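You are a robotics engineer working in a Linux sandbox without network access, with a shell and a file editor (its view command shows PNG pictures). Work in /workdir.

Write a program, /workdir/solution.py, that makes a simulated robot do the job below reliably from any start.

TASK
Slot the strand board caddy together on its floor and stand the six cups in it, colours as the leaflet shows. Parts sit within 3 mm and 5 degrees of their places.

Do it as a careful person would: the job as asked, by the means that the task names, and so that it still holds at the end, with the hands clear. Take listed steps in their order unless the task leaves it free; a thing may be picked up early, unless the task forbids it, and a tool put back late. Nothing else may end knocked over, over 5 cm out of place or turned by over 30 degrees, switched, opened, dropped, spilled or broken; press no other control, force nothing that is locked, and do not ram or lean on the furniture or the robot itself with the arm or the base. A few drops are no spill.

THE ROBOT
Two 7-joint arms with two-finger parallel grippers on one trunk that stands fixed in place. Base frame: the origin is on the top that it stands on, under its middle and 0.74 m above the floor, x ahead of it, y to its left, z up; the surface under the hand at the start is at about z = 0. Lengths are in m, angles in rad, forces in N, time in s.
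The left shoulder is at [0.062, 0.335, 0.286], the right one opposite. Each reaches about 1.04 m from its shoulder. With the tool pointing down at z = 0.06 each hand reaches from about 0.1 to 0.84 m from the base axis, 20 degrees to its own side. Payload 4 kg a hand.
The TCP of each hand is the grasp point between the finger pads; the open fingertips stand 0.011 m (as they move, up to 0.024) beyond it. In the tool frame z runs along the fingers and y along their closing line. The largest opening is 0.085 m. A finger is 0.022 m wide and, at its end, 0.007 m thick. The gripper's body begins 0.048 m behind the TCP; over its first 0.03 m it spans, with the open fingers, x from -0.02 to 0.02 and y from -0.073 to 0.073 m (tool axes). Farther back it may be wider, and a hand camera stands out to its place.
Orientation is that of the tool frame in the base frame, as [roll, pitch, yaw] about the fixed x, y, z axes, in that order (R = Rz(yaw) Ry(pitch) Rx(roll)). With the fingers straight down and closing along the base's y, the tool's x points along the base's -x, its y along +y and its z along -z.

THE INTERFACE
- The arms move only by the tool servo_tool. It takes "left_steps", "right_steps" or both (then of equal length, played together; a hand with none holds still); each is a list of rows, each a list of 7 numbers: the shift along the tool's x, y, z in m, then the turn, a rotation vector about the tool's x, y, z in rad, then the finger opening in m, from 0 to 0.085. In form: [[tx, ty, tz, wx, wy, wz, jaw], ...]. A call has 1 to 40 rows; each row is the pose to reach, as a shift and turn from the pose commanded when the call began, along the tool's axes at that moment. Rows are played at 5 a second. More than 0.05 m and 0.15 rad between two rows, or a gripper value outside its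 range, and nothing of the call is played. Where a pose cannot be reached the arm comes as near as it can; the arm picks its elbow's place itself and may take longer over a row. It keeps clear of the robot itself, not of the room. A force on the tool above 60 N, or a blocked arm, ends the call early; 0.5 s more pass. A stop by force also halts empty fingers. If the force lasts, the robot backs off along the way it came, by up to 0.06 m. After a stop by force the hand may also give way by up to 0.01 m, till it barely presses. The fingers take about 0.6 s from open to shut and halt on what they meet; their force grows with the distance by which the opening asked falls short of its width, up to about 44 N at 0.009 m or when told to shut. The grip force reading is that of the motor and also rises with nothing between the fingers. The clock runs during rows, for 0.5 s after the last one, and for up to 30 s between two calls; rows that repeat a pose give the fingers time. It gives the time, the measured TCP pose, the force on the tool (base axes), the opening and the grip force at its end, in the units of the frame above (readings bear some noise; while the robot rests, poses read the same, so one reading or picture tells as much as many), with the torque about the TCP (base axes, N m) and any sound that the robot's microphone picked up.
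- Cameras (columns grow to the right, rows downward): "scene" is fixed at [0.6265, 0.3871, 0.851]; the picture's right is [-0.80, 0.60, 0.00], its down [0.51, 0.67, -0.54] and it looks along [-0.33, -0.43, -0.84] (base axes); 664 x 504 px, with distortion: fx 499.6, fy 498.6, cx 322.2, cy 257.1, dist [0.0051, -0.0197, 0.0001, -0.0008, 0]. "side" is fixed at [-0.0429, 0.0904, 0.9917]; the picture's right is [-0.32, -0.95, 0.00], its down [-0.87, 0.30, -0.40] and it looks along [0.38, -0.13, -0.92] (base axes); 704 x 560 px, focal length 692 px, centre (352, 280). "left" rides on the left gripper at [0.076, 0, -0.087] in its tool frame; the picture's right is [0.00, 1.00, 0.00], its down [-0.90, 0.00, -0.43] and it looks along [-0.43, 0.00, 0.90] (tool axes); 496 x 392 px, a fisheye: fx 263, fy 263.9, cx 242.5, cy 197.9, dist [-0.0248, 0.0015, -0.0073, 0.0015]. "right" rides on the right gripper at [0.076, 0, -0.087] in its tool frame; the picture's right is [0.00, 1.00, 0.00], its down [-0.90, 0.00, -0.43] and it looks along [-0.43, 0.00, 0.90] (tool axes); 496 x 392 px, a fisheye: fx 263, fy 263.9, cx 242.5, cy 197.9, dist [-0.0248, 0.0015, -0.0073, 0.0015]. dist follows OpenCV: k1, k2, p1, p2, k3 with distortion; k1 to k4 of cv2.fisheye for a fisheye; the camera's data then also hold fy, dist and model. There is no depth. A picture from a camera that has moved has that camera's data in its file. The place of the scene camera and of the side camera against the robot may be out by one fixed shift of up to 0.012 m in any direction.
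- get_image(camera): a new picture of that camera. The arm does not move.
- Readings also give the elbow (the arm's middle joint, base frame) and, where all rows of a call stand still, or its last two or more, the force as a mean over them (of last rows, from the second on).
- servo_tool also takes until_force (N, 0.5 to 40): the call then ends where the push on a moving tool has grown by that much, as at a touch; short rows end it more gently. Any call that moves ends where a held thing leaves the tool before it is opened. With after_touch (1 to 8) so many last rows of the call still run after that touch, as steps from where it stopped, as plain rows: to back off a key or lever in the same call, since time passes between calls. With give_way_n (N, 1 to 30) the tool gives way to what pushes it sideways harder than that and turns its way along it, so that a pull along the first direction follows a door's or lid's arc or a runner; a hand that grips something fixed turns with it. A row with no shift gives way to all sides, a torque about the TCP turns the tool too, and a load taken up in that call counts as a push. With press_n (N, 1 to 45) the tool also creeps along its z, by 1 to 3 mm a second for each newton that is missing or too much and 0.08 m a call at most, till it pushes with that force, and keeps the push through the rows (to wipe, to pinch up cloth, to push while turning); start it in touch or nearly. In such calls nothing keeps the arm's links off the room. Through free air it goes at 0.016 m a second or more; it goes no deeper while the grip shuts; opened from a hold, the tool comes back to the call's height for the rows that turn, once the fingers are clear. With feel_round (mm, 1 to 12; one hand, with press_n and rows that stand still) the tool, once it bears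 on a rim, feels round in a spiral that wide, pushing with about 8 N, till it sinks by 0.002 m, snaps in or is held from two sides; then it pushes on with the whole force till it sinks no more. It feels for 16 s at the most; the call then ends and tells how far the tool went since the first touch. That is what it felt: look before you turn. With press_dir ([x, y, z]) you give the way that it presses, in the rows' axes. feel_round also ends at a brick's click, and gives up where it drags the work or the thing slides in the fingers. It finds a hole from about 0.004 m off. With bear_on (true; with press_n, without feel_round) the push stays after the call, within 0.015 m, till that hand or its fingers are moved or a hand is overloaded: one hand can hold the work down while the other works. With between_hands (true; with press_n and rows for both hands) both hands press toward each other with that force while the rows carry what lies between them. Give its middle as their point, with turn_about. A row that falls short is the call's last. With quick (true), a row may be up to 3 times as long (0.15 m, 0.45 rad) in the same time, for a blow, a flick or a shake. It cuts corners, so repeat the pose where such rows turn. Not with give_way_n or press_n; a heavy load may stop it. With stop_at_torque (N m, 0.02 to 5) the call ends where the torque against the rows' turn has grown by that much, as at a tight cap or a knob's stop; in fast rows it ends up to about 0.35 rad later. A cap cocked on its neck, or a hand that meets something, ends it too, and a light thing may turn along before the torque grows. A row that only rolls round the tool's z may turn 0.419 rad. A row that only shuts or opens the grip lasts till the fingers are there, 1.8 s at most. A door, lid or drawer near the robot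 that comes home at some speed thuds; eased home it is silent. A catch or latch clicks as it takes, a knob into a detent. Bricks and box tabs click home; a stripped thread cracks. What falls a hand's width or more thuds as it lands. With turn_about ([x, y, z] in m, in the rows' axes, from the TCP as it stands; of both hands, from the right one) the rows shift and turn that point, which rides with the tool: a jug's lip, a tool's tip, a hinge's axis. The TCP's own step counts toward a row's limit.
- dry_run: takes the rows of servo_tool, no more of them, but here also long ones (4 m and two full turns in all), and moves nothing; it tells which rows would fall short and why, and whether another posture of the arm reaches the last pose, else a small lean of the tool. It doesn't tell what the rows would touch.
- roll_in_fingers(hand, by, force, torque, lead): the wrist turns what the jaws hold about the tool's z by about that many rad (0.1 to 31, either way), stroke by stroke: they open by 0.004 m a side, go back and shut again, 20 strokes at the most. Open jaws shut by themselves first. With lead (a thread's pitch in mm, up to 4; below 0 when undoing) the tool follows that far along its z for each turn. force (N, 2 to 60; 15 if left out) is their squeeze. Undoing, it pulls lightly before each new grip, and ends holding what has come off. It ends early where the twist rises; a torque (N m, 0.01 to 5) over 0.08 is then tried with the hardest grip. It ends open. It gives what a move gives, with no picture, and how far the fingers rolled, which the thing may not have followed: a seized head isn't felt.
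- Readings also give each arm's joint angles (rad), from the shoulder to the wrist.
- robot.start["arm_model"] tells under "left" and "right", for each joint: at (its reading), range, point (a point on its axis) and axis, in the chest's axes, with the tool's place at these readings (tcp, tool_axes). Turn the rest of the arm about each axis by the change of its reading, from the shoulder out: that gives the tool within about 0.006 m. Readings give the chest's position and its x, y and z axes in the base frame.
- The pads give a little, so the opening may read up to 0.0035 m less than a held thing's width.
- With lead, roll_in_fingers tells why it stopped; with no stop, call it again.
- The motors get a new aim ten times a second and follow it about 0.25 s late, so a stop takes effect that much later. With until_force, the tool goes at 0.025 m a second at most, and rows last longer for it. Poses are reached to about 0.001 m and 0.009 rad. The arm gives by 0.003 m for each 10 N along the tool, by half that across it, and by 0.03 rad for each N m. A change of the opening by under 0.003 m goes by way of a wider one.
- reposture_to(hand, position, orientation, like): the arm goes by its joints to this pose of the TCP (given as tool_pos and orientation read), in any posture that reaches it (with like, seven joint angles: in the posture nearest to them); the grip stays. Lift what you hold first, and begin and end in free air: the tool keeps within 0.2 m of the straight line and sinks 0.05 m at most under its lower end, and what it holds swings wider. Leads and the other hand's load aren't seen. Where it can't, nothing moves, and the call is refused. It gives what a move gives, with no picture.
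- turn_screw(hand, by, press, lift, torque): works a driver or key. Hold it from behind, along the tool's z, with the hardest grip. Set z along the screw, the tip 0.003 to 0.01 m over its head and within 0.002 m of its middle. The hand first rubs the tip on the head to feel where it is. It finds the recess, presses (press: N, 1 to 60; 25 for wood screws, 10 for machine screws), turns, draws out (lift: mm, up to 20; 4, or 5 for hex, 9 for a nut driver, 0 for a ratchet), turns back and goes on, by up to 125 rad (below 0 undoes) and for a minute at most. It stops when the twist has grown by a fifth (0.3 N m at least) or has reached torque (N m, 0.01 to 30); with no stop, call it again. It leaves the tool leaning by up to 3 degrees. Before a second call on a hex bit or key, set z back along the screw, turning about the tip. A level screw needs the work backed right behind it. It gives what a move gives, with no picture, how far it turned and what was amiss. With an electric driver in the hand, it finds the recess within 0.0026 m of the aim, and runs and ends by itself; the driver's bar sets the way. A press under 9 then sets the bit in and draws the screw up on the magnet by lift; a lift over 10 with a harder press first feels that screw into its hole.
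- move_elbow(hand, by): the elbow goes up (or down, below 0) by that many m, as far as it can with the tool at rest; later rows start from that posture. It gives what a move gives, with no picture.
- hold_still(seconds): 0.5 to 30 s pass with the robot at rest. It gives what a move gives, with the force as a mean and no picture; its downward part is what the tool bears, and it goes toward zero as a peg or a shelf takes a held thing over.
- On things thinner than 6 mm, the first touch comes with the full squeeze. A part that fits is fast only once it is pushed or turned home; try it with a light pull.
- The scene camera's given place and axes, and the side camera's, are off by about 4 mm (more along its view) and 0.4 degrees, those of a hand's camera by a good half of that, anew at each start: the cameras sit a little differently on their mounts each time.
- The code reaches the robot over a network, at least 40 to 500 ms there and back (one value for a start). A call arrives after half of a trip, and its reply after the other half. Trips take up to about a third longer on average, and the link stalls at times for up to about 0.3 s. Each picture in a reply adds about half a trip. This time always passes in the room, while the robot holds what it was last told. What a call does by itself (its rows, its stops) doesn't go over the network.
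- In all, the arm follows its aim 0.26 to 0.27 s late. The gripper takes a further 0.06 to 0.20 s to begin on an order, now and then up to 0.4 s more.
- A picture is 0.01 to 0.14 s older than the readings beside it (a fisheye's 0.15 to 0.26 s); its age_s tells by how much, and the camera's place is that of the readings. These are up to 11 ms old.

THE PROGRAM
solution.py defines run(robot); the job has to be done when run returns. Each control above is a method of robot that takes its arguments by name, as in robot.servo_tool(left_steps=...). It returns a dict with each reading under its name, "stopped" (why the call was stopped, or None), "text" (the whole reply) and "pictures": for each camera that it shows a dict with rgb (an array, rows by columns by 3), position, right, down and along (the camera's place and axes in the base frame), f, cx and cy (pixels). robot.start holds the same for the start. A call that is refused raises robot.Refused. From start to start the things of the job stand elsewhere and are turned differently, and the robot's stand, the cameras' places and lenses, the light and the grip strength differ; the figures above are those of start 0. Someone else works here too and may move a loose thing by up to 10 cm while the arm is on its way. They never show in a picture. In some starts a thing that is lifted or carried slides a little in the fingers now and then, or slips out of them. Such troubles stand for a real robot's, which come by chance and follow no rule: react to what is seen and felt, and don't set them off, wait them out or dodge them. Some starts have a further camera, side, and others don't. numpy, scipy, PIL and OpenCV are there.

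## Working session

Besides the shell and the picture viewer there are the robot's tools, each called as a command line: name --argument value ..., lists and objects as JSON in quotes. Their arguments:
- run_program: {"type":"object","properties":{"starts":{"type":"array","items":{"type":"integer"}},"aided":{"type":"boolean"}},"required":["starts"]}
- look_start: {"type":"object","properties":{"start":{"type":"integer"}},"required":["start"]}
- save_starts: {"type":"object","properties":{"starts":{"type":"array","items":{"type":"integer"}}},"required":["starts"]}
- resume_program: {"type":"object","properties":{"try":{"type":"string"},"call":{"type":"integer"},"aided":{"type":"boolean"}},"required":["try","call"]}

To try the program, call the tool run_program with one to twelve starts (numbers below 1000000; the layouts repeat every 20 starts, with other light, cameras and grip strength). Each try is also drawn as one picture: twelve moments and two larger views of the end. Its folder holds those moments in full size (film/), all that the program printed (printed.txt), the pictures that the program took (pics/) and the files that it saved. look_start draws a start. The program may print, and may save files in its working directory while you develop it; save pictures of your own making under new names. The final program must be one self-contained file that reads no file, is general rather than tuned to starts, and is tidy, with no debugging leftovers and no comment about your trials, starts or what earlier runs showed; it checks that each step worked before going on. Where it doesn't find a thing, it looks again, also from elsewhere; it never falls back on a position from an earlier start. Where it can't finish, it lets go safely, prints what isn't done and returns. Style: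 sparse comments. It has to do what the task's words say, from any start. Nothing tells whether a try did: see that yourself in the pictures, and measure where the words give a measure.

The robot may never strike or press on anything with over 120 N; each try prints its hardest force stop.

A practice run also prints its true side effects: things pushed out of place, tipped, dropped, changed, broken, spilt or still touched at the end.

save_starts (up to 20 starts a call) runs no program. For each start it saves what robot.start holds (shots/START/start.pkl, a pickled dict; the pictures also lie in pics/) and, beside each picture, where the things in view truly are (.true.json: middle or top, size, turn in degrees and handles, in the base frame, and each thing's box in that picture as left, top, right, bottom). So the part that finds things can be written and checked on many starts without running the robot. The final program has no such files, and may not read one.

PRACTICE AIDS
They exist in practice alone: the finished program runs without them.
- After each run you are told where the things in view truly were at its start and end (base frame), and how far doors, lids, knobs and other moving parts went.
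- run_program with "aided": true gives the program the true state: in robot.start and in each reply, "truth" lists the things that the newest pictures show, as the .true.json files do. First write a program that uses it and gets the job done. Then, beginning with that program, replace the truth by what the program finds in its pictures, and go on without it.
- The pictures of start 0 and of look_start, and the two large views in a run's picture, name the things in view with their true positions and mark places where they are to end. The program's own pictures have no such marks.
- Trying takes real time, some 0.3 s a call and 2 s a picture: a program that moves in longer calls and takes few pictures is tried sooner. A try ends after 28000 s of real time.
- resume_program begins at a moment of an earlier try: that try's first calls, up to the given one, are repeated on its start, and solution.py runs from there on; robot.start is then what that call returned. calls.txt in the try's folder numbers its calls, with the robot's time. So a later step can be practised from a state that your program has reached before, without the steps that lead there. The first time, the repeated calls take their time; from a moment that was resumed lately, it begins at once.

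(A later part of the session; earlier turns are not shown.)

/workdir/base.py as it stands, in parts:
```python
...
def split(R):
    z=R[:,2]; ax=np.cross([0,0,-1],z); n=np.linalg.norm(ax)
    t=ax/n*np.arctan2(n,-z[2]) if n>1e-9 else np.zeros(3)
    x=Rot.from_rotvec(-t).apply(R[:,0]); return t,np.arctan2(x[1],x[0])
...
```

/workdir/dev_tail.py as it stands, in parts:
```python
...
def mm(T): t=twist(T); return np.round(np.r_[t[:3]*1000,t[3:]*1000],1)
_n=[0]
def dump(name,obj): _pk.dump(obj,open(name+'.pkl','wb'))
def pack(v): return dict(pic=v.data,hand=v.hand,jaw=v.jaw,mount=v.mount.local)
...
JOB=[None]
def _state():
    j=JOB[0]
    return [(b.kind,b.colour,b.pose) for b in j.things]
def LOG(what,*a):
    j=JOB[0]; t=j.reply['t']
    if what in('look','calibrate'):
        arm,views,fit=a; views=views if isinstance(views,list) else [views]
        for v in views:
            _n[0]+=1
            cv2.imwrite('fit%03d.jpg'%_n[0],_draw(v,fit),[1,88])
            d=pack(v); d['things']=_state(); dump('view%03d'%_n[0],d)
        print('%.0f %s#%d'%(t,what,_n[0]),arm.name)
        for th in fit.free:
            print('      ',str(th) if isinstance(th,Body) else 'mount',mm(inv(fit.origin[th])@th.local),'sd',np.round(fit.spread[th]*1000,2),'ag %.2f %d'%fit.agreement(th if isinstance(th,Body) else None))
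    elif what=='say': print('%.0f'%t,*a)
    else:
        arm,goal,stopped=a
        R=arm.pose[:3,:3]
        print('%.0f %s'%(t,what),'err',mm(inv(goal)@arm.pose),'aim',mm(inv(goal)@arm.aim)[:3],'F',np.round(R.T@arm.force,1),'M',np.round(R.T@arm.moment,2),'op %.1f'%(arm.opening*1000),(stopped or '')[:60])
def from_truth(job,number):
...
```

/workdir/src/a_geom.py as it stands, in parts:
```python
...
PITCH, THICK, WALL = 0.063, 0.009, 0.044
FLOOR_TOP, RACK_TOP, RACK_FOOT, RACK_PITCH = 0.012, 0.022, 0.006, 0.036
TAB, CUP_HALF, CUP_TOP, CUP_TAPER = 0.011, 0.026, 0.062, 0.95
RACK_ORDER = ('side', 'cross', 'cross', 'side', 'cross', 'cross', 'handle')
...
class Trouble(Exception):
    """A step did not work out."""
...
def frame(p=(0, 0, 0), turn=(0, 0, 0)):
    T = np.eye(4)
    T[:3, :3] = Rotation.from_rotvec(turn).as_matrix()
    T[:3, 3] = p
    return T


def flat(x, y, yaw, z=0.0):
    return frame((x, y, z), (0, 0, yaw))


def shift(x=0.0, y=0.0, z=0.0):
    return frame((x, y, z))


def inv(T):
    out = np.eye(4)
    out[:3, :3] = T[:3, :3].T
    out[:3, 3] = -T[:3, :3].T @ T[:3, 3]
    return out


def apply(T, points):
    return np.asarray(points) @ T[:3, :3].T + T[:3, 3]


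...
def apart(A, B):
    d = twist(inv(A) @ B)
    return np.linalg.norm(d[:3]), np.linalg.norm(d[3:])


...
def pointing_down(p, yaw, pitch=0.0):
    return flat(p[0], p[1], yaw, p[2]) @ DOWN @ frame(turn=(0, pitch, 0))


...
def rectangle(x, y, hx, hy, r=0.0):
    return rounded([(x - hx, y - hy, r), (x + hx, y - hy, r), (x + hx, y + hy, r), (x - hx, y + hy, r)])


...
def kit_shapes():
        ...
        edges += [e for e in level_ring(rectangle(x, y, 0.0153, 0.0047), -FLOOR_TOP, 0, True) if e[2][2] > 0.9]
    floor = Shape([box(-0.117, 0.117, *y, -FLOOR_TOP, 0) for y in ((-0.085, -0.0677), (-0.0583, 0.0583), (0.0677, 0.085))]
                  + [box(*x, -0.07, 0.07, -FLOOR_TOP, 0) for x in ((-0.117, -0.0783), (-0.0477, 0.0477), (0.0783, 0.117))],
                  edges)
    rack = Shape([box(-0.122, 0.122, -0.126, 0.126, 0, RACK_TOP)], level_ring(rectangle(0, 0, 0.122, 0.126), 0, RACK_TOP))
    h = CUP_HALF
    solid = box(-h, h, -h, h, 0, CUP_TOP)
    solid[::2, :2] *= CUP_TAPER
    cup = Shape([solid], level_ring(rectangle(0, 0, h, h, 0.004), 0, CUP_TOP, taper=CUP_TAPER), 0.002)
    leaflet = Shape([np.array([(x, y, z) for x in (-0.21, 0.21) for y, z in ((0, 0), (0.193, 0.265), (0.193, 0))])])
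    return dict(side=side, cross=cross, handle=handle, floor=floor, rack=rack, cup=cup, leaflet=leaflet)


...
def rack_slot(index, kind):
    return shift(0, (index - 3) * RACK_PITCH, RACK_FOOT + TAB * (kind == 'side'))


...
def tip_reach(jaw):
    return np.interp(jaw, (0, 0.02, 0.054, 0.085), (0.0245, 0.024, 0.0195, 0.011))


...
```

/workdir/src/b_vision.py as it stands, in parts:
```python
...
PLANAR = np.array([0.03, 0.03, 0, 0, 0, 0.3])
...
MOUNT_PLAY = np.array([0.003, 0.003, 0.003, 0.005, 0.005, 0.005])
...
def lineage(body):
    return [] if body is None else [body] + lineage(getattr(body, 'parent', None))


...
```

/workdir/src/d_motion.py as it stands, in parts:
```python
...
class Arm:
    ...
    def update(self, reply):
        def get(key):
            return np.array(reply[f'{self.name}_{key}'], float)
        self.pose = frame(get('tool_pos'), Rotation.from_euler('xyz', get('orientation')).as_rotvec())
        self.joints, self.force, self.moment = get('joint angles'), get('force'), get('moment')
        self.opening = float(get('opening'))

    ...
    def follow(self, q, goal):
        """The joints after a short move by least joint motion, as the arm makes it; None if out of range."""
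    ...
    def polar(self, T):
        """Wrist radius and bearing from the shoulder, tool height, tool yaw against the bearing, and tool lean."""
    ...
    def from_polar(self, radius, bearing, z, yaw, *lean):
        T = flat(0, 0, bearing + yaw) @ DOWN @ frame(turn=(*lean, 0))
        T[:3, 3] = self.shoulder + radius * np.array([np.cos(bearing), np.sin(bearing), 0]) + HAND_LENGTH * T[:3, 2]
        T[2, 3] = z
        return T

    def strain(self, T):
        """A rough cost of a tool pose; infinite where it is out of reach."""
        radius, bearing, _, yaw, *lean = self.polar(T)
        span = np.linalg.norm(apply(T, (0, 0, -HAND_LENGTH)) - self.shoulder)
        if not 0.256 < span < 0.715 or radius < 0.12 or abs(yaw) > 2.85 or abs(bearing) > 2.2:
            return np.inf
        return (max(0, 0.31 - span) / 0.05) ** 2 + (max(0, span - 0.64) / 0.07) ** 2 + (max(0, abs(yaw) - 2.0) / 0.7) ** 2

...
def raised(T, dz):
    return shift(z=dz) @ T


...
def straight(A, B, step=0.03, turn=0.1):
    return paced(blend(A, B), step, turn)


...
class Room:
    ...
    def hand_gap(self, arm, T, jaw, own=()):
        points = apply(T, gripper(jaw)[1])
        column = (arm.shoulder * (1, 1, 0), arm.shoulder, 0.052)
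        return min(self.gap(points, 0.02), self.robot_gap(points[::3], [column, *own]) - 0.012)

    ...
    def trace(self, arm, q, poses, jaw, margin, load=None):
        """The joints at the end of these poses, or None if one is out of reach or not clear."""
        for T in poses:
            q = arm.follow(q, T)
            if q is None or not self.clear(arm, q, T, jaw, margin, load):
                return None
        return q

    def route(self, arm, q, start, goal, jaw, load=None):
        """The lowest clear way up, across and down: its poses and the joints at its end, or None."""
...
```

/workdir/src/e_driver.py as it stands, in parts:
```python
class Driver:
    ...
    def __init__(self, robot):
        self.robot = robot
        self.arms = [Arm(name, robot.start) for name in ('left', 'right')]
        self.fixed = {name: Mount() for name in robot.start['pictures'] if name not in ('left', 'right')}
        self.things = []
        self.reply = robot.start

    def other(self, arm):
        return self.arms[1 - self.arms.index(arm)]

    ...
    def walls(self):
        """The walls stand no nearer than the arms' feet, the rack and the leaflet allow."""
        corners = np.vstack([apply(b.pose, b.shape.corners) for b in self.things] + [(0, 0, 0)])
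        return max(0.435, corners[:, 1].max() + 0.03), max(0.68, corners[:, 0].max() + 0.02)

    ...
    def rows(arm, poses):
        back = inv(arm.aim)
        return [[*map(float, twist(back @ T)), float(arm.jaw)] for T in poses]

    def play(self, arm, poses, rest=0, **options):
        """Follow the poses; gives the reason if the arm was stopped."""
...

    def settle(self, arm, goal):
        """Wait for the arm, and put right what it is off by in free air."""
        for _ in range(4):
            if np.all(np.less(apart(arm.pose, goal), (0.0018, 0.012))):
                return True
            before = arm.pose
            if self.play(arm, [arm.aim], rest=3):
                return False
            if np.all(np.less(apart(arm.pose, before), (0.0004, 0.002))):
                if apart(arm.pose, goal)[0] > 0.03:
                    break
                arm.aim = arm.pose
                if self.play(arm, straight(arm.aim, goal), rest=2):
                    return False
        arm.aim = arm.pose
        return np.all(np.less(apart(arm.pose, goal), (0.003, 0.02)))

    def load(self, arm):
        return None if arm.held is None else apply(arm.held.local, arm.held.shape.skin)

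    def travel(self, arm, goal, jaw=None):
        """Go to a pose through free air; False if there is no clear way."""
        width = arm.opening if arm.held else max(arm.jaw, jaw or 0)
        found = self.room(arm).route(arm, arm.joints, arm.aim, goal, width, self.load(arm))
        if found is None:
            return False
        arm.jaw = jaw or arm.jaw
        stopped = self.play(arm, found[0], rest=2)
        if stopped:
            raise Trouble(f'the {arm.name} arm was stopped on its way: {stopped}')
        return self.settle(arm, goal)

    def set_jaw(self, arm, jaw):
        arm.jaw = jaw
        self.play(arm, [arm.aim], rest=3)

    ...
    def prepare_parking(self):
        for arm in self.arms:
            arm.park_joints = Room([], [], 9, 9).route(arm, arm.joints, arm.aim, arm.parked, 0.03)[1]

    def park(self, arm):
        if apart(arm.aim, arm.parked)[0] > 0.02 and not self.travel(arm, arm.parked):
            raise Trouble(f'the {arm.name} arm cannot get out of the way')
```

View /workdir/v/a.png

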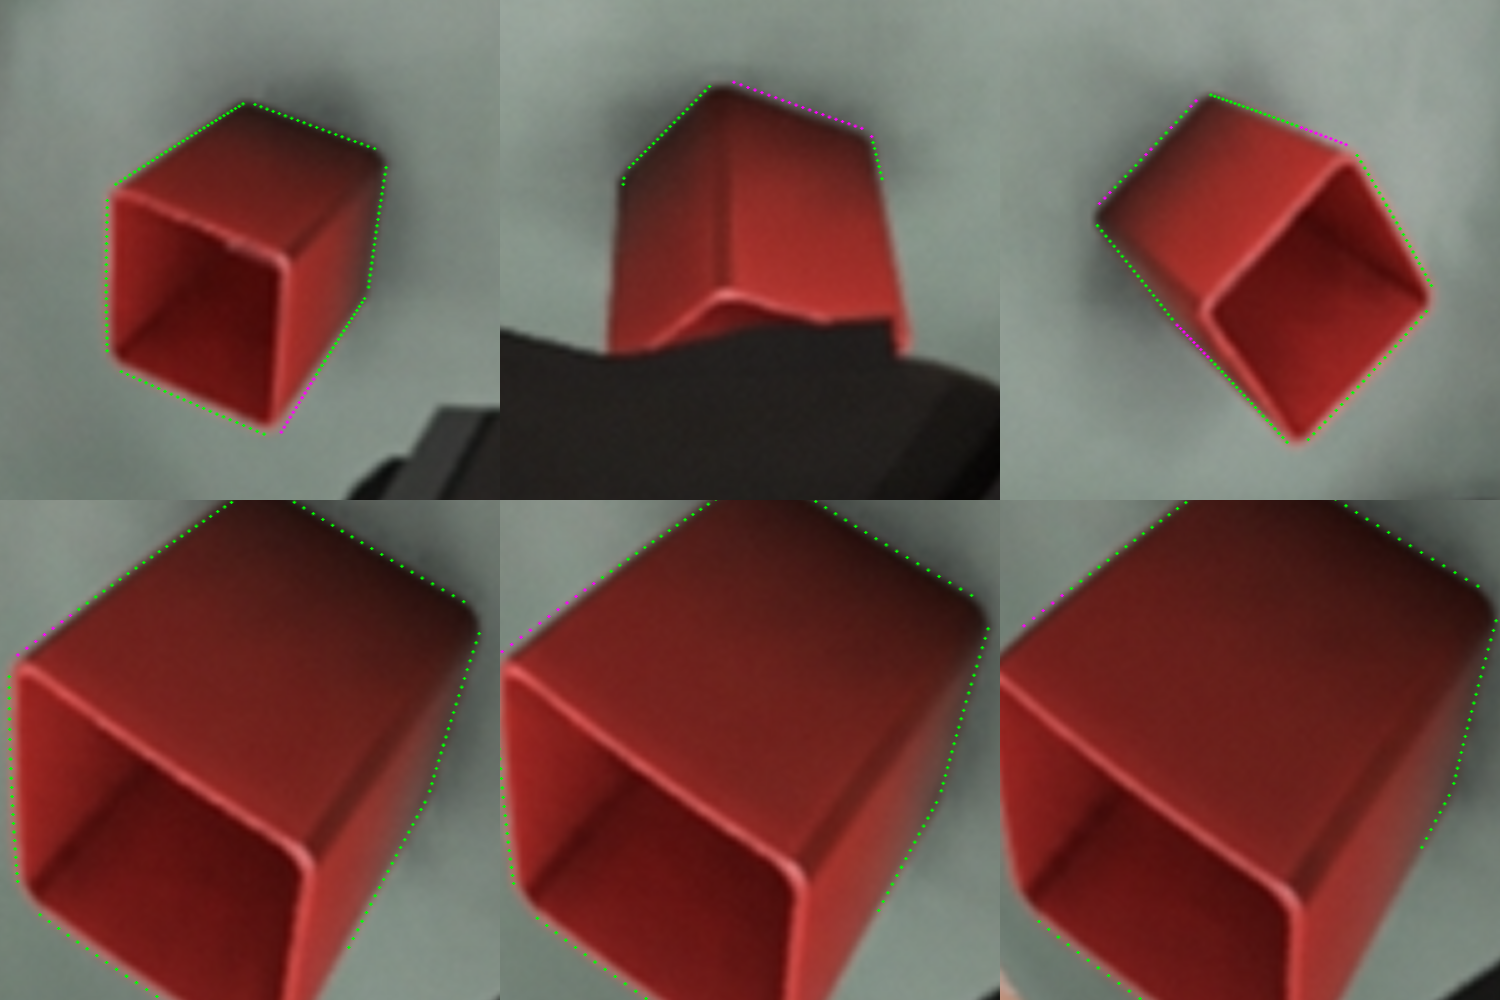

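```bash
cd /workdir && python - <<'EOF'
s=open('src/a_geom.py').read()
s=s.replace("0.011, 0.026, 0.062, 0.95","0.011, 0.0253, 0.062, 0.905").replace("rectangle(0, 0, h, h, 0.004)","rectangle(0, 0, h, h, 0.003)")
open('src/a_geom.py','w').write(s)
s=open('src/e_driver.py').read()
s=s.replace('''    def settle(self, arm, goal):
        """Wait for the arm, and put right what it is off by in free air."""
        for _ in range(4):
            if np.all(np.less(apart(arm.pose, goal), (0.0018, 0.012))):''','''    def settle(self, arm, goal, slack=0.004):
        """Wait for the arm, and put right what it is off by in free air."""
        for _ in range(4):
            if np.all(np.less(apart(arm.pose, goal), (slack, 6 * slack))):''')
s=s.replace("return np.all(np.less(apart(arm.pose, goal), (0.003, 0.02)))","return np.all(np.less(apart(arm.pose, goal), (2 * slack, 12 * slack)))")
s=s.replace("stopped = self.play(arm, found[0], rest=2)","stopped = self.play(arm, found[0], rest=3)")
s=s.replace('''        return max(0.435, corners[:, 1].max() + 0.03), max(0.68, corners[:, 0].max() + 0.02)''','''        return max(self.table[1], corners[:, 1].max() + 0.03), max(self.table[0], corners[:, 0].max() + 0.02)''')
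s=s.replace("        self.things = []\n","        self.things = []\n        self.table = np.array([0.68, max(0.435, self.arms[0].pose[1, 3] + 0.3)])\n")
open('src/e_driver.py','w').write(s)
EOF
cat > src/f_job.py <<'EOF'


# ---------------------------------------------------------------- grips and places

class Grip:
    """A tool pose in a thing's frame, with the opening to come with and the width between the pads."""

    def __init__(self, pad, inset, jaw, width, cost):
        self.pose = pad @ shift(z=inset - tip_reach(width))
        self.jaw, self.width, self.cost = jaw, width, cost


def board_grips(kind):
    height = 0.112 if kind == 'handle' else WALL - 0.018
    for flip, lean in itertools.product((0, np.pi), (0, 0.17, -0.17, 0.35, -0.35, 0.52, -0.52)):
        yield Grip(pointing_down((0, 0, height), flip, lean), 0.012, 0.022, THICK, 6 * lean ** 2)


def cup_grips():
    slope = CUP_HALF * (1 - CUP_TAPER) / CUP_TOP
    for quarter, lean in itertools.product(range(4), (0, 0.2, -0.2, 0.4, -0.4)):
        turn, height = flat(0, 0, quarter * np.pi / 2), CUP_TOP - 0.0075 + 0.008 * abs(lean)
        yield Grip(turn @ pointing_down((0, 0, height), 0, lean), 0.007, 0.066, 2 * CUP_HALF, 10 * lean ** 2)
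        wall = turn @ frame((0, CUP_HALF - 0.001, height), (-slope, 0, 0))
        for flip in (0, np.pi):
            yield Grip(wall @ pointing_down((0, 0, 0), flip, lean), 0.007, 0.014, 0.0015, 0.7 + 10 * lean ** 2)


GRIPS = {kind: list(cup_grips() if kind == 'cup' else board_grips(kind)) for kind in ('side', 'cross', 'handle', 'cup')}
LIFT = 0.075


class Place:
    """Where a thing is to go, in its parent's frame; entry is how far above that it may first touch."""

    def __init__(self, parent, local, entry, aside=(0, 0)):
        self.parent, self.local, self.entry, self.aside = parent, local, entry, aside

    def pose(self, turn):
        return (np.eye(4) if self.parent is None else self.parent.pose) @ self.local @ flat(0, 0, turn)

    def hover(self, turn):
        return self.pose(0) @ shift(*self.aside, self.entry + 0.02) @ flat(0, 0, turn)


class Move:
    def __init__(self, arm, body, grip, place, turn):
        self.arm, self.body, self.grip, self.place, self.turn = arm, body, grip, place, turn

    def poses(self):
        """Above the thing, on it, above its place and in its place."""
        pick, grip = self.body.pose @ self.grip.pose, self.grip.pose
        return raised(pick, LIFT), pick, self.place.hover(self.turn) @ grip, self.place.pose(self.turn) @ grip


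# ---------------------------------------------------------------- the job

IN_FINGERS = np.array([0.003, 0.0005, 0.003, 0.005, 0.04, 0.005])
PECKS = [(0, 0, 0), (0, 0, 0), (0, 1.3, 0), (0, -1.3, 0), (1.5, 0, 12), (-1.5, 0, -12), (2, 2.5, 0), (-2, -2.5, 0)]


class Job(Driver):
    def family(self, root):
        return [b for b in self.things if root in lineage(b)]

    def look(self, arm, root, reaches=(0.005, 0.0025, 0.0012, 0.0008)):
        view = self.view(arm)
        fit = Fit([view], self.family(root), self.things, {root: PLANAR}, reaches)
        LOG('look', arm, view, fit)
        return fit

    def over(self, arm, point, z, yaw):
        way = point[:2] - arm.shoulder[:2]
        return arm.from_polar(np.clip(np.linalg.norm(way), 0.24, 0.64), np.arctan2(way[1], way[0]), z, yaw, 0, 0)

    def calibrate(self, arm):
        views = []
        for yaw, z, back in ((1.9, 0.13, 0.0), (0.6, 0.2, 0.09), (-0.6, 0.13, 0.0), (-1.9, 0.2, 0.09)):
            goal = self.over(arm, self.floor.pose[:3, 3], z, yaw)
            if any(self.travel(arm, goal @ shift(x), 0.085) for x in (back, 0)):
                views.append(self.view(arm))
        fit = Fit(views, [self.floor], self.things, {self.floor: PLANAR, arm.mount: MOUNT_PLAY},
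                  (0.012, 0.006, 0.003, 0.0012, 0.0008))
        LOG('calibrate', arm, views, fit)
        arm.mount.fitted = True

    def take_arm(self, arm):
        self.park(self.other(arm))
        self.active = arm
        if not arm.mount.fitted:
            self.calibrate(arm)

    def feasible(self, move, rooms):
        arm, jaw = move.arm, move.grip.jaw
        room, free = rooms
        above, pick, hover, put = move.poses()
        if min(free.hand_gap(arm, T, jaw) for T in (pick, put)) < 0.002:
            return False
        start = (arm.joints, arm.aim) if arm is self.active else (arm.park_joints, arm.parked)
        way = room.route(arm, *start, above, jaw)
        if way is None or free.trace(arm, way[1], straight(above, pick), jaw, 0.002) is None:
            return False
        way = free.route(arm, way[1], above, hover, jaw, apply(inv(move.grip.pose), move.body.shape.skin))
        return way is not None and free.trace(arm, way[1], straight(hover, put), jaw, 0.002) is not None

    def plan(self, bodies, places):
        """The easiest move of one of these things to one of these places, or None."""
        options, rooms = [], {}
        for arm, body in itertools.product(self.arms, bodies):
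            rooms[arm, body] = self.room(arm, [], True), self.room(arm, [body], True)
            turns = np.arange(0, 6, np.pi / 2 if body.kind == 'cup' else np.pi)
            for grip, place, turn in itertools.product(GRIPS[body.kind], places, turns):
                move = Move(arm, body, grip, place, turn)
                poses = move.poses()
                cost = grip.cost + 0.5 * (arm is not self.active)
                for T in poses:
                    cost += arm.strain(T) / 2 if np.isfinite(cost) else 0
                if np.isfinite(cost):
                    options.append((cost + 0.05 * abs(arm.polar(poses[1])[3] - arm.polar(poses[3])[3]), move))
        options.sort(key=lambda option: option[0])
        return next((m for _, m in options if self.feasible(m, rooms[m.arm, m.body])), None)

    def pick(self, move):
        arm, body, grip = move.arm, move.body, move.grip
        root = body.parent or body
        if not self.travel(arm, move.poses()[0], grip.jaw):
            raise Trouble(f'no way to the {body}')
        self.look(arm, root, (0.01, 0.005, 0.0025, 0.0012, 0.0008))
        near = raised(move.poses()[1], 0.04 if body.kind != 'cup' else 0.025)
        self.play(arm, straight(arm.aim, near, 0.015), rest=3)
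        self.look(arm, root)
        pick = move.poses()[1]
        stopped = self.play(arm, straight(arm.aim, raised(pick, 0.02), 0.006) + straight(raised(pick, 0.02), pick, 0.005), rest=1, until_force=8)
        LOG('down', arm, pick, stopped)
        self.set_jaw(arm, 0.0)
        LOG('shut', arm, pick, None)
        body.parent, body.local, arm.held = arm, inv(grip.pose), body
        LOG('snap', arm, 'shut')
        start = arm.aim
        self.play(arm, straight(start, raised(start, 0.025), 0.008) + straight(raised(start, 0.025), raised(start, LIFT)), rest=2)
        LOG('lifted', arm, raised(pick, LIFT), None)
        LOG('snap', arm, 'lifted')

    def put(self, move):
        arm, body, place = move.arm, move.body, move.place
        if not self.travel(arm, place.hover(move.turn) @ inv(body.local)):
            raise Trouble(f'no way to the place of the {body}')
        self.look(arm, place.parent)
        height = place.entry + 0.004
        for dx, dy, yaw in PECKS:
            seat = place.pose(move.turn) @ inv(body.local)
            goal = place.pose(move.turn) @ flat(dx / 1000, dy / 1000, yaw / 1000) @ inv(body.local)
            self.play(arm, straight(arm.aim, raised(goal, height), 0.006), rest=2)
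            LOG('  above', arm, seat, None)
            stopped = self.play(arm, straight(arm.aim, raised(goal, -0.005), 0.0025), rest=1, until_force=7)
            LOG('  in', arm, seat, stopped)
            short = arm.pose[2, 3] - seat[2, 3]
            if short < 0.0025:
                break
            height = short + 0.003
            self.play(arm, straight(arm.aim, raised(arm.aim, 0.004), 0.004), rest=2)
            self.look(arm, place.parent)
        else:
            raise Trouble(f'the {body} does not go in')
        LOG('snap', arm, 'seated')
        body.parent, body.local, arm.held = place.parent, place.local @ flat(0, 0, move.turn), None
        self.set_jaw(arm, move.grip.jaw)
        start = arm.aim
        self.play(arm, straight(start, raised(start, 0.03), 0.01) + straight(raised(start, 0.03), raised(start, 0.06)), rest=2)
        self.look(arm, place.parent)

    def transfer(self, bodies, places):
        move = self.plan(bodies, places)
        if move is not None:
            LOG('say', '==', move.arm.name, str(move.body), mm(move.grip.pose), 'to', mm(move.place.local)[:2], round(move.turn, 1))
            self.take_arm(move.arm)
            self.pick(move)
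            self.put(move)
        return move

    def fill(self, kind, places, colour=None):
        places = list(places)
        while places:
            bodies = [b for b in self.things if b.kind == kind and b.parent is not self.floor and colour in (None, b.colour)]
            move = self.transfer(bodies, places)
            if move is not None:
                places.remove(move.place)
            elif kind != 'cross' or not self.shift_handle():
                raise Trouble(f'no arm can bring the {bodies[0]} to its place')

    def shift_handle(self):
        handle = self.boards[-1]
        return any(self.transfer([handle], [Place(self.rack, rack_slot(i, 'handle'), RACK_TOP - RACK_FOOT)]) for i in (0, 3))

    def assemble(self):
        floor = self.floor
        self.fill('side', [Place(floor, shift(0, y, 0), TAB) for y in (-PITCH, PITCH)])
        self.fill('cross', [Place(floor, flat(x * PITCH, 0, np.pi / 2), WALL) for x in (-1.5, -0.5, 0.5, 1.5)])
        self.fill('handle', [Place(floor, np.eye(4), WALL)])
        for column, row in itertools.product((1, 0, 2), (0, 1)):
            side = 1 - 2 * row
            place = Place(floor, shift((column - 1) * PITCH, side * PITCH / 2, 0), WALL, (0, side * 0.008))
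            self.fill('cup', [place], self.pattern[row][column])
EOF
cat >> dev_tail.py <<'EOF'
_LOG0=LOG
def LOG(what,*a):
    if what=='snap':
        arm,label=a; v=JOB[0].view(arm); _n[0]+=1
        d=pack(v); d['things']=_state(); d['label']=label; dump('view%03d'%_n[0],d)
        print('   snap#%d'%_n[0],label)
    else: _LOG0(what,*a)
EOF
cat > t10.py <<'EOF'
# kinematic stand-in: checks the planning on all layouts
import sys,time,glob
exec(''.join(open(f).read() for f in sorted(glob.glob('/workdir/src/*.py')))+open('dev_tail.py').read())
def LOG(what,*a):
    if what=='say': print('  ',*a,'%.1fs'%(time.time()-T0[0])); T0[0]=time.time()
T0=[0]
class Fake:
    def __init__(s,start):
        s.start=start; s.state=dict(start); s.arms={n:Arm(n,start) for n in('left','right')}
    def servo_tool(s,until_force=None,**k):
        (key,rows),=k.items(); a=s.arms[key[:-6]]; base=a.aim; assert len(rows)<=40
        last=np.eye(4)
        for r in rows:
            D=frame(r[:3],r[3:6]); d=apart(last,D); assert d[0]<0.05 and d[1]<0.15,d; last=D
            a.aim=base@D; q=a.follow(a.joints,a.aim)
            if q is None: print('     unreachable',mm(a.aim)[:3])
            else: a.joints=q
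        n=a.name; s.state.update({n+'_tool_pos':a.aim[:3,3],n+'_orientation':Rotation.from_matrix(a.aim[:3,:3]).as_euler('xyz'),n+'_joint angles':a.joints,n+'_opening':rows[-1][6],'stopped':None})
        return dict(s.state)
Job.look=lambda *a,**k:None
Job.view=lambda *a:None
Fit=lambda *a,**k:None
for s in map(int,sys.argv[1:]):
    print('start',s); T0[0]=time.time()
    r=Fake(_pk.load(open(f'shots/{s}/start.pkl','rb')))
    job=Job(r); JOB[0]=job; job.active=None
    from_truth(job,s); job.prepare_parking(); job.pattern=[['blue','yellow','red'],['red','yellow','blue']]
    try: job.assemble()
    except Trouble as e: print('  TROUBLE',e)
EOF
timeout 550 python t10.py 15 1
```

```text
start 15
   == right side board [  -0.    -0.    38.3    0.  3141.6    0. ] to [  0. -63.] 0.0 0.5s
   == right side board [  -0.    -0.    38.3    0.  3141.6    0. ] to [ 0. 63.] 0.0 1.4s
   == right handle board [  -0.    -0.   124.3    0.  3141.6    0. ] to [   0. -108.] 0.0 3.5s
   == right handle board [  -0.    -0.   124.3    0.  3141.6    0. ] to [   0. -108.] 0.0 2.6s
   == right handle board [  -0.    -0.   124.3    0.  3141.6    0. ] to [   0. -108.] 0.0 2.5s
   == right handle board [  -0.    -0.   124.3    0.  3141.6    0. ] to [   0. -108.] 0.0 2.5s
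   == right handle board [  -0.    -0.   124.3    0.  3141.6    0. ] to [   0. -108.] 0.0 3.0s
   == right handle board [  -0.    -0.   124.3    0.  3141.6    0. ] to [   0. -108.] 0.0 2.5s
   == right handle board [  -0.    -0.   124.3    0.  3141.6    0. ] to [   0. -108.] 0.0 2.2s
   == right handle board [  -0.    -0.   124.3    0.  3141.6    0. ] to [   0. -108.] 0.0 2.5s
   == right handle board [  -0.    -0.   124.3    0.  3141.6    0. ] to [   0. -108.] 0.0 2.3s
   == right handle board [  -0.    -0.   124.3    0.  3141.6    0. ] to [   0. -108.] 0.0 2.7s
   == right handle board [  -0.    -0.   124.3    0.  3141.6    0. ] to [   0. -108.] 0.0 2.4s
   == right handle board [  -0.    -0.   124.3    0.  3141.6    0. ] to [   0. -108.] 0.0 3.2s
   == right handle board [  -0.    -0.   124.3    0.  3141.6    0. ] to [   0. -108.] 0.0 4.0s
   == right handle board [  -0.    -0.   124.3    0.  3141.6    0. ] to [   0. -108.] 0.0 3.1s
   == right handle board [  -0.    -0.   124.3    0.  3141.6    0. ] to [   0. -108.] 0.0 2.4s
   == right handle board [  -0.    -0.   124.3    0.  3141.6    0. ] to [   0. -108.] 0.0 2.4s
   == right handle board [  -0.    -0.   124.3    0.  3141.6    0. ] to [   0. -108.] 0.0 2.4s
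   == right handle board [  -0.    -0.   124.3    0.  3141.6    0. ] to [   0. -108.] 0.0 2.3s
   == right handle board [  -0.    -0.   124.3    0.  3141.6    0. ] to [   0. -108.] 0.0 2.3s
   == right handle board [  -0.    -0.   124.3    0.  3141.6    0. ] to [   0. -108.] 0.0 2.6s
   == right handle board [  -0.    -0.   124.3    0.  3141.6    0. ] to [   0. -108.] 0.0 2.6s
   == right handle board [  -0.    -0.   124.3    0.  3141.6    0. ] to [   0. -108.] 0.0 2.4s
   == right handle board [  -0.    -0.   124.3    0.  3141.6    0. ] to [   0. -108.] 0.0 2.4s
   == right handle board [  -0.    -0.   124.3    0.  3141.6    0. ] to [   0. -108.] 0.0 2.1s
   == right handle board [  -0.    -0.   124.3    0.  3141.6    0. ] to [   0. -108.] 0.0 2.2s
   == right handle board [  -0.    -0.   124.3    0.  3141.6    0. ] to [   0. -108.] 0.0 2.5s
   == right handle board [  -0.    -0.   124.3    0.  3141.6    0. ] to [   0. -108.] 0.0 2.4s
   == right handle board [  -0.    -0.   124.3    0.  3141.6    0. ] to [   0. -108.] 0.0 2.4s
   == right handle board [  -0.    -0.   124.3    0.  3141.6    0. ] to [   0. -108.] 0.0 2.2s
   == right handle board [  -0.    -0.   124.3    0.  3141.6    0. ] to [   0. -108.] 0.0 2.5s
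   == right handle board [  -0.    -0.   124.3    0.  3141.6    0. ] to [   0. -108.] 0.0 2.2s
   == right handle board [  -0.    -0.   124.3    0.  3141.6    0. ] to [   0. -108.] 0.0 2.1s
   == right handle board [  -0.    -0.   124.3    0.  3141.6    0. ] to [   0. -108.] 0.0 2.2s
   == right handle board [  -0.    -0.   124.3    0.  3141.6    0. ] to [   0. -108.] 0.0 2.2s
   == right handle board [  -0.    -0.   124.3    0.  3141.6    0. ] to [   0. -108.] 0.0 2.2s
   == right handle board [  -0.    -0.   124.3    0.  3141.6    0. ] to [   0. -108.] 0.0 2.1s
   == right handle board [  -0.    -0.   124.3    0.  3141.6    0. ] to [   0. -108.] 0.0 2.1s
   == right handle board [  -0.    -0.   124.3    0.  3141.6    0. ] to [   0. -108.] 0.0 2.1s
   == right handle board [  -0.    -0.   124.3    0.  3141.6    0. ] to [   0. -108.] 0.0 2.2s
   == right handle board [  -0.    -0.   124.3    0.  3141.6    0. ] to [   0. -108.] 0.0 2.1s
   == right handle board [  -0.    -0.   124.3    0.  3141.6    0. ] to [   0. -108.] 0.0 2.1s
   == right handle board [  -0.    -0.   124.3    0.  3141.6    0. ] to [   0. -108.] 0.0 2.1s
   == right handle board [  -0.    -0.   124.3    0.  3141.6    0. ] to [   0. -108.] 0.0 2.2s
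   == right handle board [  -0.    -0.   124.3    0.  3141.6    0. ] to [   0. -108.] 0.0 2.2s
   == right handle board [  -0.    -0.   124.3    0.  3141.6    0. ] to [   0. -108.] 0.0 2.4s
   == right handle board [  -0.    -0.   124.3    0.  3141.6    0. ] to [   0. -108.] 0.0 2.2s
   == right handle board [  -0.    -0.   124.3    0.  3141.6    0. ] to [   0. -108.] 0.0 2.1s
   == right handle board [  -0.    -0.   124.3    0.  3141.6    0. ] to [   0. -108.] 0.0 2.1s
   == right handle board [  -0.    -0.   124.3    0.  3141.6    0. ] to [   0. -108.] 0.0 2.2s
   == right handle board [  -0.    -0.   124.3    0.  3141.6    0. ] to [   0. -108.] 0.0 2.2s
   == right handle board [  -0.    -0.   124.3    0.  3141.6    0. ] to [   0. -108.] 0.0 2.1s
   == right handle board [  -0.    -0.   124.3    0.  3141.6    0. ] to [   0. -108.] 0.0 2.1s
   == right handle board [  -0.    -0.   124.3    0.  3141.6    0. ] to [   0. -108.] 0.0 2.1s
   == right handle board [  -0.    -0.   124.3    0.  3141.6    0. ] to [   0. -108.] 0.0 2.0s
   == right handle board [  -0.    -0.   124.3    0.  3141.6    0. ] to [   0. -108.] 0.0 2.2s
   == right handle board [  -0.    -0.   124.3    0.  3141.6    0. ] to [   0. -108.] 0.0 2.4s
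   == right handle board [  -0.    -0.   124.3    0.  3141.6    0. ] to [   0. -108.] 0.0 2.2s
   == right handle board [  -0.    -0.   124.3    0.  3141.6    0. ] to [   0. -108.] 0.0 2.1s
   == right handle board [  -0.    -0.   124.3    0.  3141.6    0. ] to [   0. -108.] 0.0 2.0s
   == right handle board [  -0.    -0.   124.3    0.  3141.6    0. ] to [   0. -108.] 0.0 2.1s
   == right handle board [  -0.    -0.   124.3    0.  3141.6    0. ] to [   0. -108.] 0.0 2.0s
   == right handle board [  -0.    -0.   124.3    0.  3141.6    0. ] to [   0. -108.] 0.0 2.0s
   == right handle board [  -0.    -0.   124.3    0.  3141.6    0. ] to [   0. -108.] 0.0 2.0s
   == right handle board [  -0.    -0.   124.3    0.  3141.6    0. ] to [   0. -108.] 0.0 2.1s
   == right handle board [  -0.    -0.   124.3    0.  3141.6    0. ] to [   0. -108.] 0.0 2.1s
   == right handle board [  -0.    -0.   124.3    0.  3141.6    0. ] to [   0. -108.] 0.0 2.2s
   == right handle board [  -0.    -0.   124.3    0.  3141.6    0. ] to [   0. -108.] 0.0 2.1s
   == right handle board [  -0.    -0.   124.3    0.  3141.6    0. ] to [   0. -108.] 0.0 2.1s
   == right handle board [  -0.    -0.   124.3    0.  3141.6    0. ] to [   0. -108.] 0.0 2.1s
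   == right handle board [  -0.    -0.   124.3    0.  3141.6    0. ] to [   0. -108.] 0.0 2.1s
   == right handle board [  -0.    -0.   124.3    0.  3141.6    0. ] to [   0. -108.] 0.0 2.1s
   == right handle board [  -0.    -0.   124.3    0.  3141.6    0. ] to [   0. -108.] 0.0 2.1s
   == right handle board [  -0.    -0.   124.3    0.  3141.6    0. ] to [   0. -108.] 0.0 2.2s
   == right handle board [  -0.    -0.   124.3    0.  3141.6    0. ] to [   0. -108.] 0.0 2.5s
   == right handle board [  -0.    -0.   124.3    0.  3141.6    0. ] to [   0. -108.] 0.0 2.1s
   == right handle board [  -0.    -0.   124.3    0.  3141.6    0. ] to [   0. -108.] 0.0 2.1s
   == right handle board [  -0.    -0.   124.3    0.  3141.6    0. ] to [   0. -108.] 0.0 2.1s
   == right handle board [  -0.    -0.   124.3    0.  3141.6    0. ] to [   0. -108.] 0.0 2.2s
   == right handle board [  -0.    -0.   124.3    0.  3141.6    0. ] to [   0. -108.] 0.0 2.1s
   == right handle board [  -0.    -0.   124.3    0.  3141.6    0. ] to [   0. -108.] 0.0 2.1s
   == right handle board [  -0.    -0.   124.3    0.  3141.6    0. ] to [   0. -108.] 0.0 2.1s
   == right handle board [  -0.    -0.   124.3    0.  3141.6    0. ] to [   0. -108.] 0.0 2.1s
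   == right handle board [  -0.    -0.   124.3    0.  3141.6    0. ] to [   0. -108.] 0.0 2.1s
   == right handle board [  -0.    -0.   124.3    0.  3141.6    0. ] to [   0. -108.] 0.0 2.1s
   == right handle board [  -0.    -0.   124.3    0.  3141.6    0. ] to [   0. -108.] 0.0 2.4s
   == right handle board [  -0.    -0.   124.3    0.  3141.6    0. ] to [   0. -108.] 0.0 2.2s
   == right handle board [  -0.    -0.   124.3    0.  3141.6    0. ] to [   0. -108.] 0.0 2.1s
   == right handle board [  -0.    -0.   124.3    0.  3141.6    0. ] to [   0. -108.] 0.0 2.1s
   == right handle board [  -0.    -0.   124.3    0.  3141.6    0. ] to [   0. -108.] 0.0 2.1s
   == right handle board [  -0.    -0.   124.3    0.  3141.6    0. ] to [   0. -108.] 0.0 2.2s
   == right handle board [  -0.    -0.   124.3    0.  3141.6    0. ] to [   0. -108.] 0.0 2.4s
   == right handle board [  -0.    -0.   124.3    0.  3141.6    0. ] to [   0. -108.] 0.0 2.3s
   == right handle board [  -0.    -0.   124.3    0.  3141.6    0. ] to [   0. -108.] 0.0 2.2s
   == right handle board [  -0.    -0.   124.3    0.  3141.6    0. ] to [   0. -108.] 0.0 2.4s
   == right handle board [  -0.    -0.   124.3    0.  3141.6    0. ] to [   0. -108.] 0.0 2.1s
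   == right handle board [  -0.    -0.   124.3    0.  3141.6    0. ] to [   0. -108.] 0.0 2.1s
   == right handle board [  -0.    -0.   124.3    0.  3141.6    0. ] to [   0. -108.] 0.0 2.1s
   == right handle board [  -0.    -0.   124.3    0.  3141.6    0. ] to [   0. -108.] 0.0 2.1s
   == right handle board [  -0.    -0.   124.3    0.  3141.6    0. ] to [   0. -108.] 0.0 2.1s
   == right handle board [  -0.    -0.   124.3    0.  3141.6    0. ] to [   0. -108.] 0.0 2.2s
   == right handle board [  -0.    -0.   124.3    0.  3141.6    0. ] to [   0. -108.] 0.0 2.1s
   == right handle board [  -0.    -0.   124.3    0.  3141.6    0. ] to [   0. -108.] 0.0 2.0s
   == right handle board [  -0.    -0.   124.3    0.  3141.6    0. ] to [   0. -108.] 0.0 2.1s
   == right handle board [  -0.    -0.   124.3    0.  3141.6    0. ] to [   0. -108.] 0.0 2.0s
   == right handle board [  -0.    -0.   124.3    0.  3141.6    0. ] to [   0. -108.] 0.0 2.0s
   == right handle board [  -0.    -0.   124.3    0.  3141.6    0. ] to [   0. -108.] 0.0 2.0s
   == right handle board [  -0.    -0.   124.3    0.  3141.6    0. ] to [   0. -108.] 0.0 2.0s
   == right handle board [  -0.    -0.   124.3    0.  3141.6    0. ] to [   0. -108.] 0.0 2.0s
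   == right handle board [  -0.    -0.   124.3    0.  3141.6    0. ] to [   0. -108.] 0.0 2.0s
   == right handle board [  -0.    -0.   124.3    0.  3141.6    0. ] to [   0. -108.] 0.0 2.0s
   == right handle board [  -0.    -0.   124.3    0.  3141.6    0. ] to [   0. -108.] 0.0 2.1s
   == right handle board [  -0.    -0.   124.3    0.  3141.6    0. ] to [   0. -108.] 0.0 2.1s
   == right handle board [  -0.    -0.   124.3    0.  3141.6    0. ] to [   0. -108.] 0.0 2.1s
   == right handle board [  -0.    -0.   124.3    0.  3141.6    0. ] to [   0. -108.] 0.0 2.2s
   == right handle board [  -0.    -0.   124.3    0.  3141.6    0. ] to [   0. -108.] 0.0 2.2s
   == right handle board [  -0.    -0.   124.3    0.  3141.6    0. ] to [   0. -108.] 0.0 2.7s
   == right handle board [  -0.    -0.   124.3    0.  3141.6    0. ] to [   0. -108.] 0.0 2.6s
   == right handle board [  -0.    -0.   124.3    0.  3141.6    0. ] to [   0. -108.] 0.0 2.3s
   == right handle board [  -0.    -0.   124.3    0.  3141.6    0. ] to [   0. -108.] 0.0 2.2s
   == right handle board [  -0.    -0.   124.3    0.  3141.6    0. ] to [   0. -108.] 0.0 2.1s
   == right handle board [  -0.    -0.   124.3    0.  3141.6    0. ] to [   0. -108.] 0.0 2.2s
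   == right handle board [  -0.    -0.   124.3    0.  3141.6    0. ] to [   0. -108.] 0.0 2.2s
   == right handle board [  -0.    -0.   124.3    0.  3141.6    0. ] to [   0. -108.] 0.0 2.1s
   == right handle board [  -0.    -0.   124.3    0.  3141.6    0. ] to [   0. -108.] 0.0 2.1s
   == right handle board [  -0.    -0.   124.3    0.  3141.6    0. ] to [   0. -108.] 0.0 2.2s
   == right handle board [  -0.    -0.   124.3    0.  3141.6    0. ] to [   0. -108.] 0.0 2.1s
   == right handle board [  -0.    -0.   124.3    0.  3141.6    0. ] to [   0. -108.] 0.0 2.3s
   == right handle board [  -0.    -0.   124.3    0.  3141.6    0. ] to [   0. -108.] 0.0 2.1s
   == right handle board [  -0.    -0.   124.3    0.  3141.6    0. ] to [   0. -108.] 0.0 2.2s
   == right handle board [  -0.    -0.   124.3    0.  3141.6    0. ] to [   0. -108.] 0.0 2.4s
   == right handle board [  -0.    -0.   124.3    0.  3141.6    0. ] to [   0. -108.] 0.0 2.3s
   == right handle board [  -0.    -0.   124.3    0.  3141.6    0. ] to [   0. -108.] 0.0 2.1s
   == right handle board [  -0.    -0.   124.3    0.  3141.6    0. ] to [   0. -108.] 0.0 2.4s
   == right handle board [  -0.    -0.   124.3    0.  3141.6    0. ] to [   0. -108.] 0.0 2.2s
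   == right handle board [  -0.    -0.   124.3    0.  3141.6    0. ] to [   0. -108.] 0.0 2.1s
   == right handle board [  -0.    -0.   124.3    0.  3141.6    0. ] to [   0. -108.] 0.0 2.2s
   == right handle board [  -0.    -0.   124.3    0.  3141.6    0. ] to [   0. -108.] 0.0 2.6s
   == right handle board [  -0.    -0.   124.3    0.  3141.6    0. ] to [   0. -108.] 0.0 2.0s
   == right handle board [  -0.    -0.   124.3    0.  3141.6    0. ] to [   0. -108.] 0.0 2.1s
   == right handle board [  -0.    -0.   124.3    0.  3141.6    0. ] to [   0. -108.] 0.0 2.1s
   == right handle board [  -0.    -0.   124.3    0.  3141.6    0. ] to [   0. -108.] 0.0 2.1s
   == right handle board [  -0.    -0.   124.3    0.  3141.6    0. ] to [   0. -108.] 0.0 2.1s
   == right handle board [  -0.    -0.   124.3    0.  3141.6    0. ] to [   0. -108.] 0.0 2.1s
   == right handle board [  -0.    -0.   124.3    0.  3141.6    0. ] to [   0. -108.] 0.0 2.1s
   == right handle board [  -0.    -0.   124.3    0.  3141.6    0. ] to [   0. -108.] 0.0 2.1s
   == right handle board [  -0.    -0.   124.3    0.  3141.6    0. ] to [   0. -108.] 0.0 2.2s
   == right handle board [  -0.    -0.   124.3    0.  3141.6    0. ] to [   0. -108.] 0.0 2.1s
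   == right handle board [  -0.    -0.   124.3    0.  3141.6    0. ] to [   0. -108.] 0.0 2.0s
   == right handle board [  -0.    -0.   124.3    0.  3141.6    0. ] to [   0. -108.] 0.0 2.1s
   == right handle board [  -0.    -0.   124.3    0.  3141.6    0. ] to [   0. -108.] 0.0 2.3s
   == right handle board [  -0.    -0.   124.3    0.  3141.6    0. ] to [   0. -108.] 0.0 2.0s
   == right handle board [  -0.    -0.   124.3    0.  3141.6    0. ] to [   0. -108.] 0.0 2.0s
   == right handle board [  -0.    -0.   124.3    0.  3141.6    0. ] to [   0. -108.] 0.0 2.0s
   == right handle board [  -0.    -0.   124.3    0.  3141.6    0. ] to [   0. -108.] 0.0 2.0s
   == right handle board [  -0.    -0.   124.3    0.  3141.6    0. ] to [   0. -108.] 0.0 2.2s
   == right handle board [  -0.    -0.   124.3    0.  3141.6    0. ] to [   0. -108.] 0.0 3.8s
   == right handle board [  -0.    -0.   124.3    0.  3141.6    0. ] to [   0. -108.] 0.0 3.7s
   == right handle board [  -0.    -0.   124.3    0.  3141.6    0. ] to [   0. -108.] 0.0 2.4s
   == right handle board [  -0.    -0.   124.3    0.  3141.6    0. ] to [   0. -108.] 0.0 2.4s
   == right handle board [  -0.    -0.   124.3    0.  3141.6    0. ] to [   0. -108.] 0.0 3.6s
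   == right handle board [  -0.    -0.   124.3    0.  3141.6    0. ] to [   0. -108.] 0.0 2.9s
   == right handle board [  -0.    -0.   124.3    0.  3141.6    0. ] to [   0. -108.] 0.0 2.3s
   == right handle board [  -0.    -0.   124.3    0.  3141.6    0. ] to [   0. -108.] 0.0 2.3s
   == right handle board [  -0.    -0.   124.3    0.  3141.6    0. ] to [   0. -108.] 0.0 2.3s
   == right handle board [  -0.    -0.   124.3    0.  3141.6    0. ] to [   0. -108.] 0.0 2.2s
   == right handle board [  -0.    -0.   124.3    0.  3141.6    0. ] to [   0. -108.] 0.0 2.4s
   == right handle board [  -0.    -0.   124.3    0.  3141.6    0. ] to [   0. -108.] 0.0 2.6s
   == right handle board [  -0.    -0.   124.3    0.  3141.6    0. ] to [   0. -108.] 0.0 2.3s
   == right handle board [  -0.    -0.   124.3    0.  3141.6    0. ] to [   0. -108.] 0.0 2.3s
   == right handle board [  -0.    -0.   124.3    0.  3141.6    0. ] to [   0. -108.] 0.0 2.4s
   == right handle board [  -0.    -0.   124.3    0.  3141.6    0. ]
```

```bash
cd /workdir && python - <<'EOF'
s=open('src/f_job.py').read()
s=s.replace('''    height = 0.112 if kind == 'handle' else WALL - 0.018
    for flip, lean in itertools.product((0, np.pi), (0, 0.17, -0.17, 0.35, -0.35, 0.52, -0.52)):
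        yield Grip(pointing_down((0, 0, height), flip, lean), 0.012, 0.022, THICK, 6 * lean ** 2)''','''    tips = {'side': WALL - 0.03, 'cross': WALL - 0.024, 'handle': 0.098}[kind]
    for flip, lean in itertools.product((0, np.pi), (0, 0.17, -0.17, 0.35, -0.35, 0.52, -0.52)):
        height = tips + 0.012 * np.cos(lean) + 0.011 * abs(np.sin(lean))
        yield Grip(pointing_down((0, 0, height), flip, lean), 0.012, 0.022, THICK, 6 * lean ** 2)''')
s=s.replace('''        handle = self.boards[-1]
        return any(''','''        handle = self.boards[-1]
        return handle.local[1, 3] > 0.1 and any(''')
open('src/f_job.py','w').write(s)
s=open('t10.py').read()
s=s.replace("""print('  ',*a,'%.1fs'%(time.time()-T0[0])); T0[0]=time.time()""","""g=JOB[0].lastmove.grip; print(' %s%s%s%s(%.0f)'%(a[1][0].upper(),a[2].split()[0][:2],'p' if g.width<0.003 else '',('/%.1f'%np.arccos(-g.pose[2,2])).replace('/0.0',''),time.time()-T0[0]),end='',flush=True); T0[0]=time.time()""")
s=s.replace("Job.look=","_p=Job.plan\ndef plan(s,*a):\n    s.lastmove=_p(s,*a); return s.lastmove\nJob.plan=plan\nJob.look=").replace("print('start',s)","print('\\nstart',s,end=':')")
open('t10.py','w').write(s)
EOF
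(timeout 550 python t10.py 0 1 2 3 4 5 6 7 8 9 > o1.txt 2>&1 &  timeout 550 python t10.py 10 11 12 13 14 15 16 17 18 19 > o2.txt 2>&1; wait); cat o1.txt o2.txt | cut -c1-300 | head -60
```

```text
start 0: Lsi(1) Lsi(1) Lcr(1) Lcr(1) Lcr(1) Lha(1) Lcr(0) Lha(0) Rye(1) Rye(4) Rblp(2) Lrep(2) Lrep(1) Rblp(1)
start 1: Rsi(1) Rsi(1) Rcr(1) Rcr(1) Rcr(1) Rha/0.2(1) Rcr/0.2(1) Rha(1) Rye(1) Rye/0.2(1) Rblp(2) Rrep(1) Rrep(1) Lblp(1)  TROUBLE no way to the blue cup

start 2: Rsi(1) Rsi/0.2(1) Rcr(1) Rcr(1) Rcr(1) Rha(1) Rcr/0.2(1) Rha(1) Rye(1) Rye(1) Rblp(2) Lrep(1) Rrep/0.2(1) Rblp(2)
start 3: Rsi(1) Rsi(2) Rcr(1) Rcr(1) Rcr(1) Rha(1) Rcr(0) Rha(1) Rye(1) Rye(1) Rblp(1) Rrep(2) Rrep/0.2(1) Rblp(1)
start 4: Lsi(1) Lsi(1) Lcr(1) Lcr(1) Lcr(1) Lha(1) Lcr(1) Lha(0) Lye(1)  TROUBLE no arm can bring the yellow cup to its place

start 5: Rsi/0.2(0) Rsi/0.2(1) Rcr/0.2(1) Rcr/0.2(1) Rcr/0.2(1) Rha/0.2(1) Rcr/0.2(0) Rha/0.2(1) Rye(1) Rye(1) Rblp(2) Rrep(2) Rrep(1) Lblp(1)
start 6: Rsi(0) Rsi/0.4(5) Rcr(1) Rcr/0.2(1) Lcr(1)  TROUBLE no way to the cross board

start 7: Lsi(1) Lsi(1) Lcr(1) Lcr(1) Lcr(1) Lha(1) Lcr(0) Lha(0) Rye(1) Rye(2) Rblp(1) Lrep(3)  TROUBLE no way to the place of the red cup

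start 8: Rsi(0) Rsi/0.2(1) Rcr(1) Rcr/0.2(1) Lcr(2)  TROUBLE no way to the cross board

start 9: Rsi(1)  TROUBLE no way to the side board

start 10: Rsi(0) Rsi(1) Rcr(1) Rcr(1) Rcr(1) Rha/0.2(1) Rcr(0) Rha(0) Rye(1) Rye(1) Rblp(1) Rrep(1) Lrep(2) Lblp/0.2(2)
start 11: Rsi(1)  TROUBLE no way to the side board

start 12: Lsi(1) Lsi/0.2(2) Lcr(1) Lcr(1) Lcr/0.2(1) Lha(1) Lcr(0) Lha(1)  TROUBLE no arm can bring the yellow cup to its place

start 13: Rsi(1) Rsi(1) Rcr(1) Rcr(1) Rcr(1) Lha(1)  TROUBLE no way to the handle board

start 14: Lsi(1) Lsi(1) Lcr(2) Lcr(1) Lcr(1) Lha(1) Lcr(0) Lha(1) Lye(1) Lye(1) Lblp(1) Lrep(1) Rrep(1) Rblp(2)
start 15: Rsi(0) Rsi(1) Rcr(1) Rcr(1) Rcr(1) Rha(1) Rcr(0) Rha(0) Rye(1) Rye(1) Rblp(1) Rrep(1) Rrep(1) Lblp(1)
start 16: Rsi(1) Rsi(1) Rcr(1) Rcr(1) Rcr(1) Rha(1) Rcr(0) Rha(0) Rye(1) Rye(1) Rblp(1) Rrep(1) Lrep/0.2(7) Lblp(5)
start 17: Lsi(1) Lsi/0.4(1) Lcr(1) Lcr(1) Lcr/0.2(1) Lha/0.2(1) Lcr(0) Lha/0.2(0) Lye(1) Lye(1) Rblp(1) Rrep(6) Lrep(1) Rblp(1)
start 18: Lsi(1) Rsi(2)  TROUBLE the left arm cannot get out of the way

start 19: Rsi(0) Rsi/0.2(1) Rcr(1) Rcr(1) Rcr/0.2(1) Rha(1) Rcr/0.2(0) Rha(0) Rye(1) Rye(1) Rblp(1) Rrep(1) Lrep(1) Lblp(2)
```

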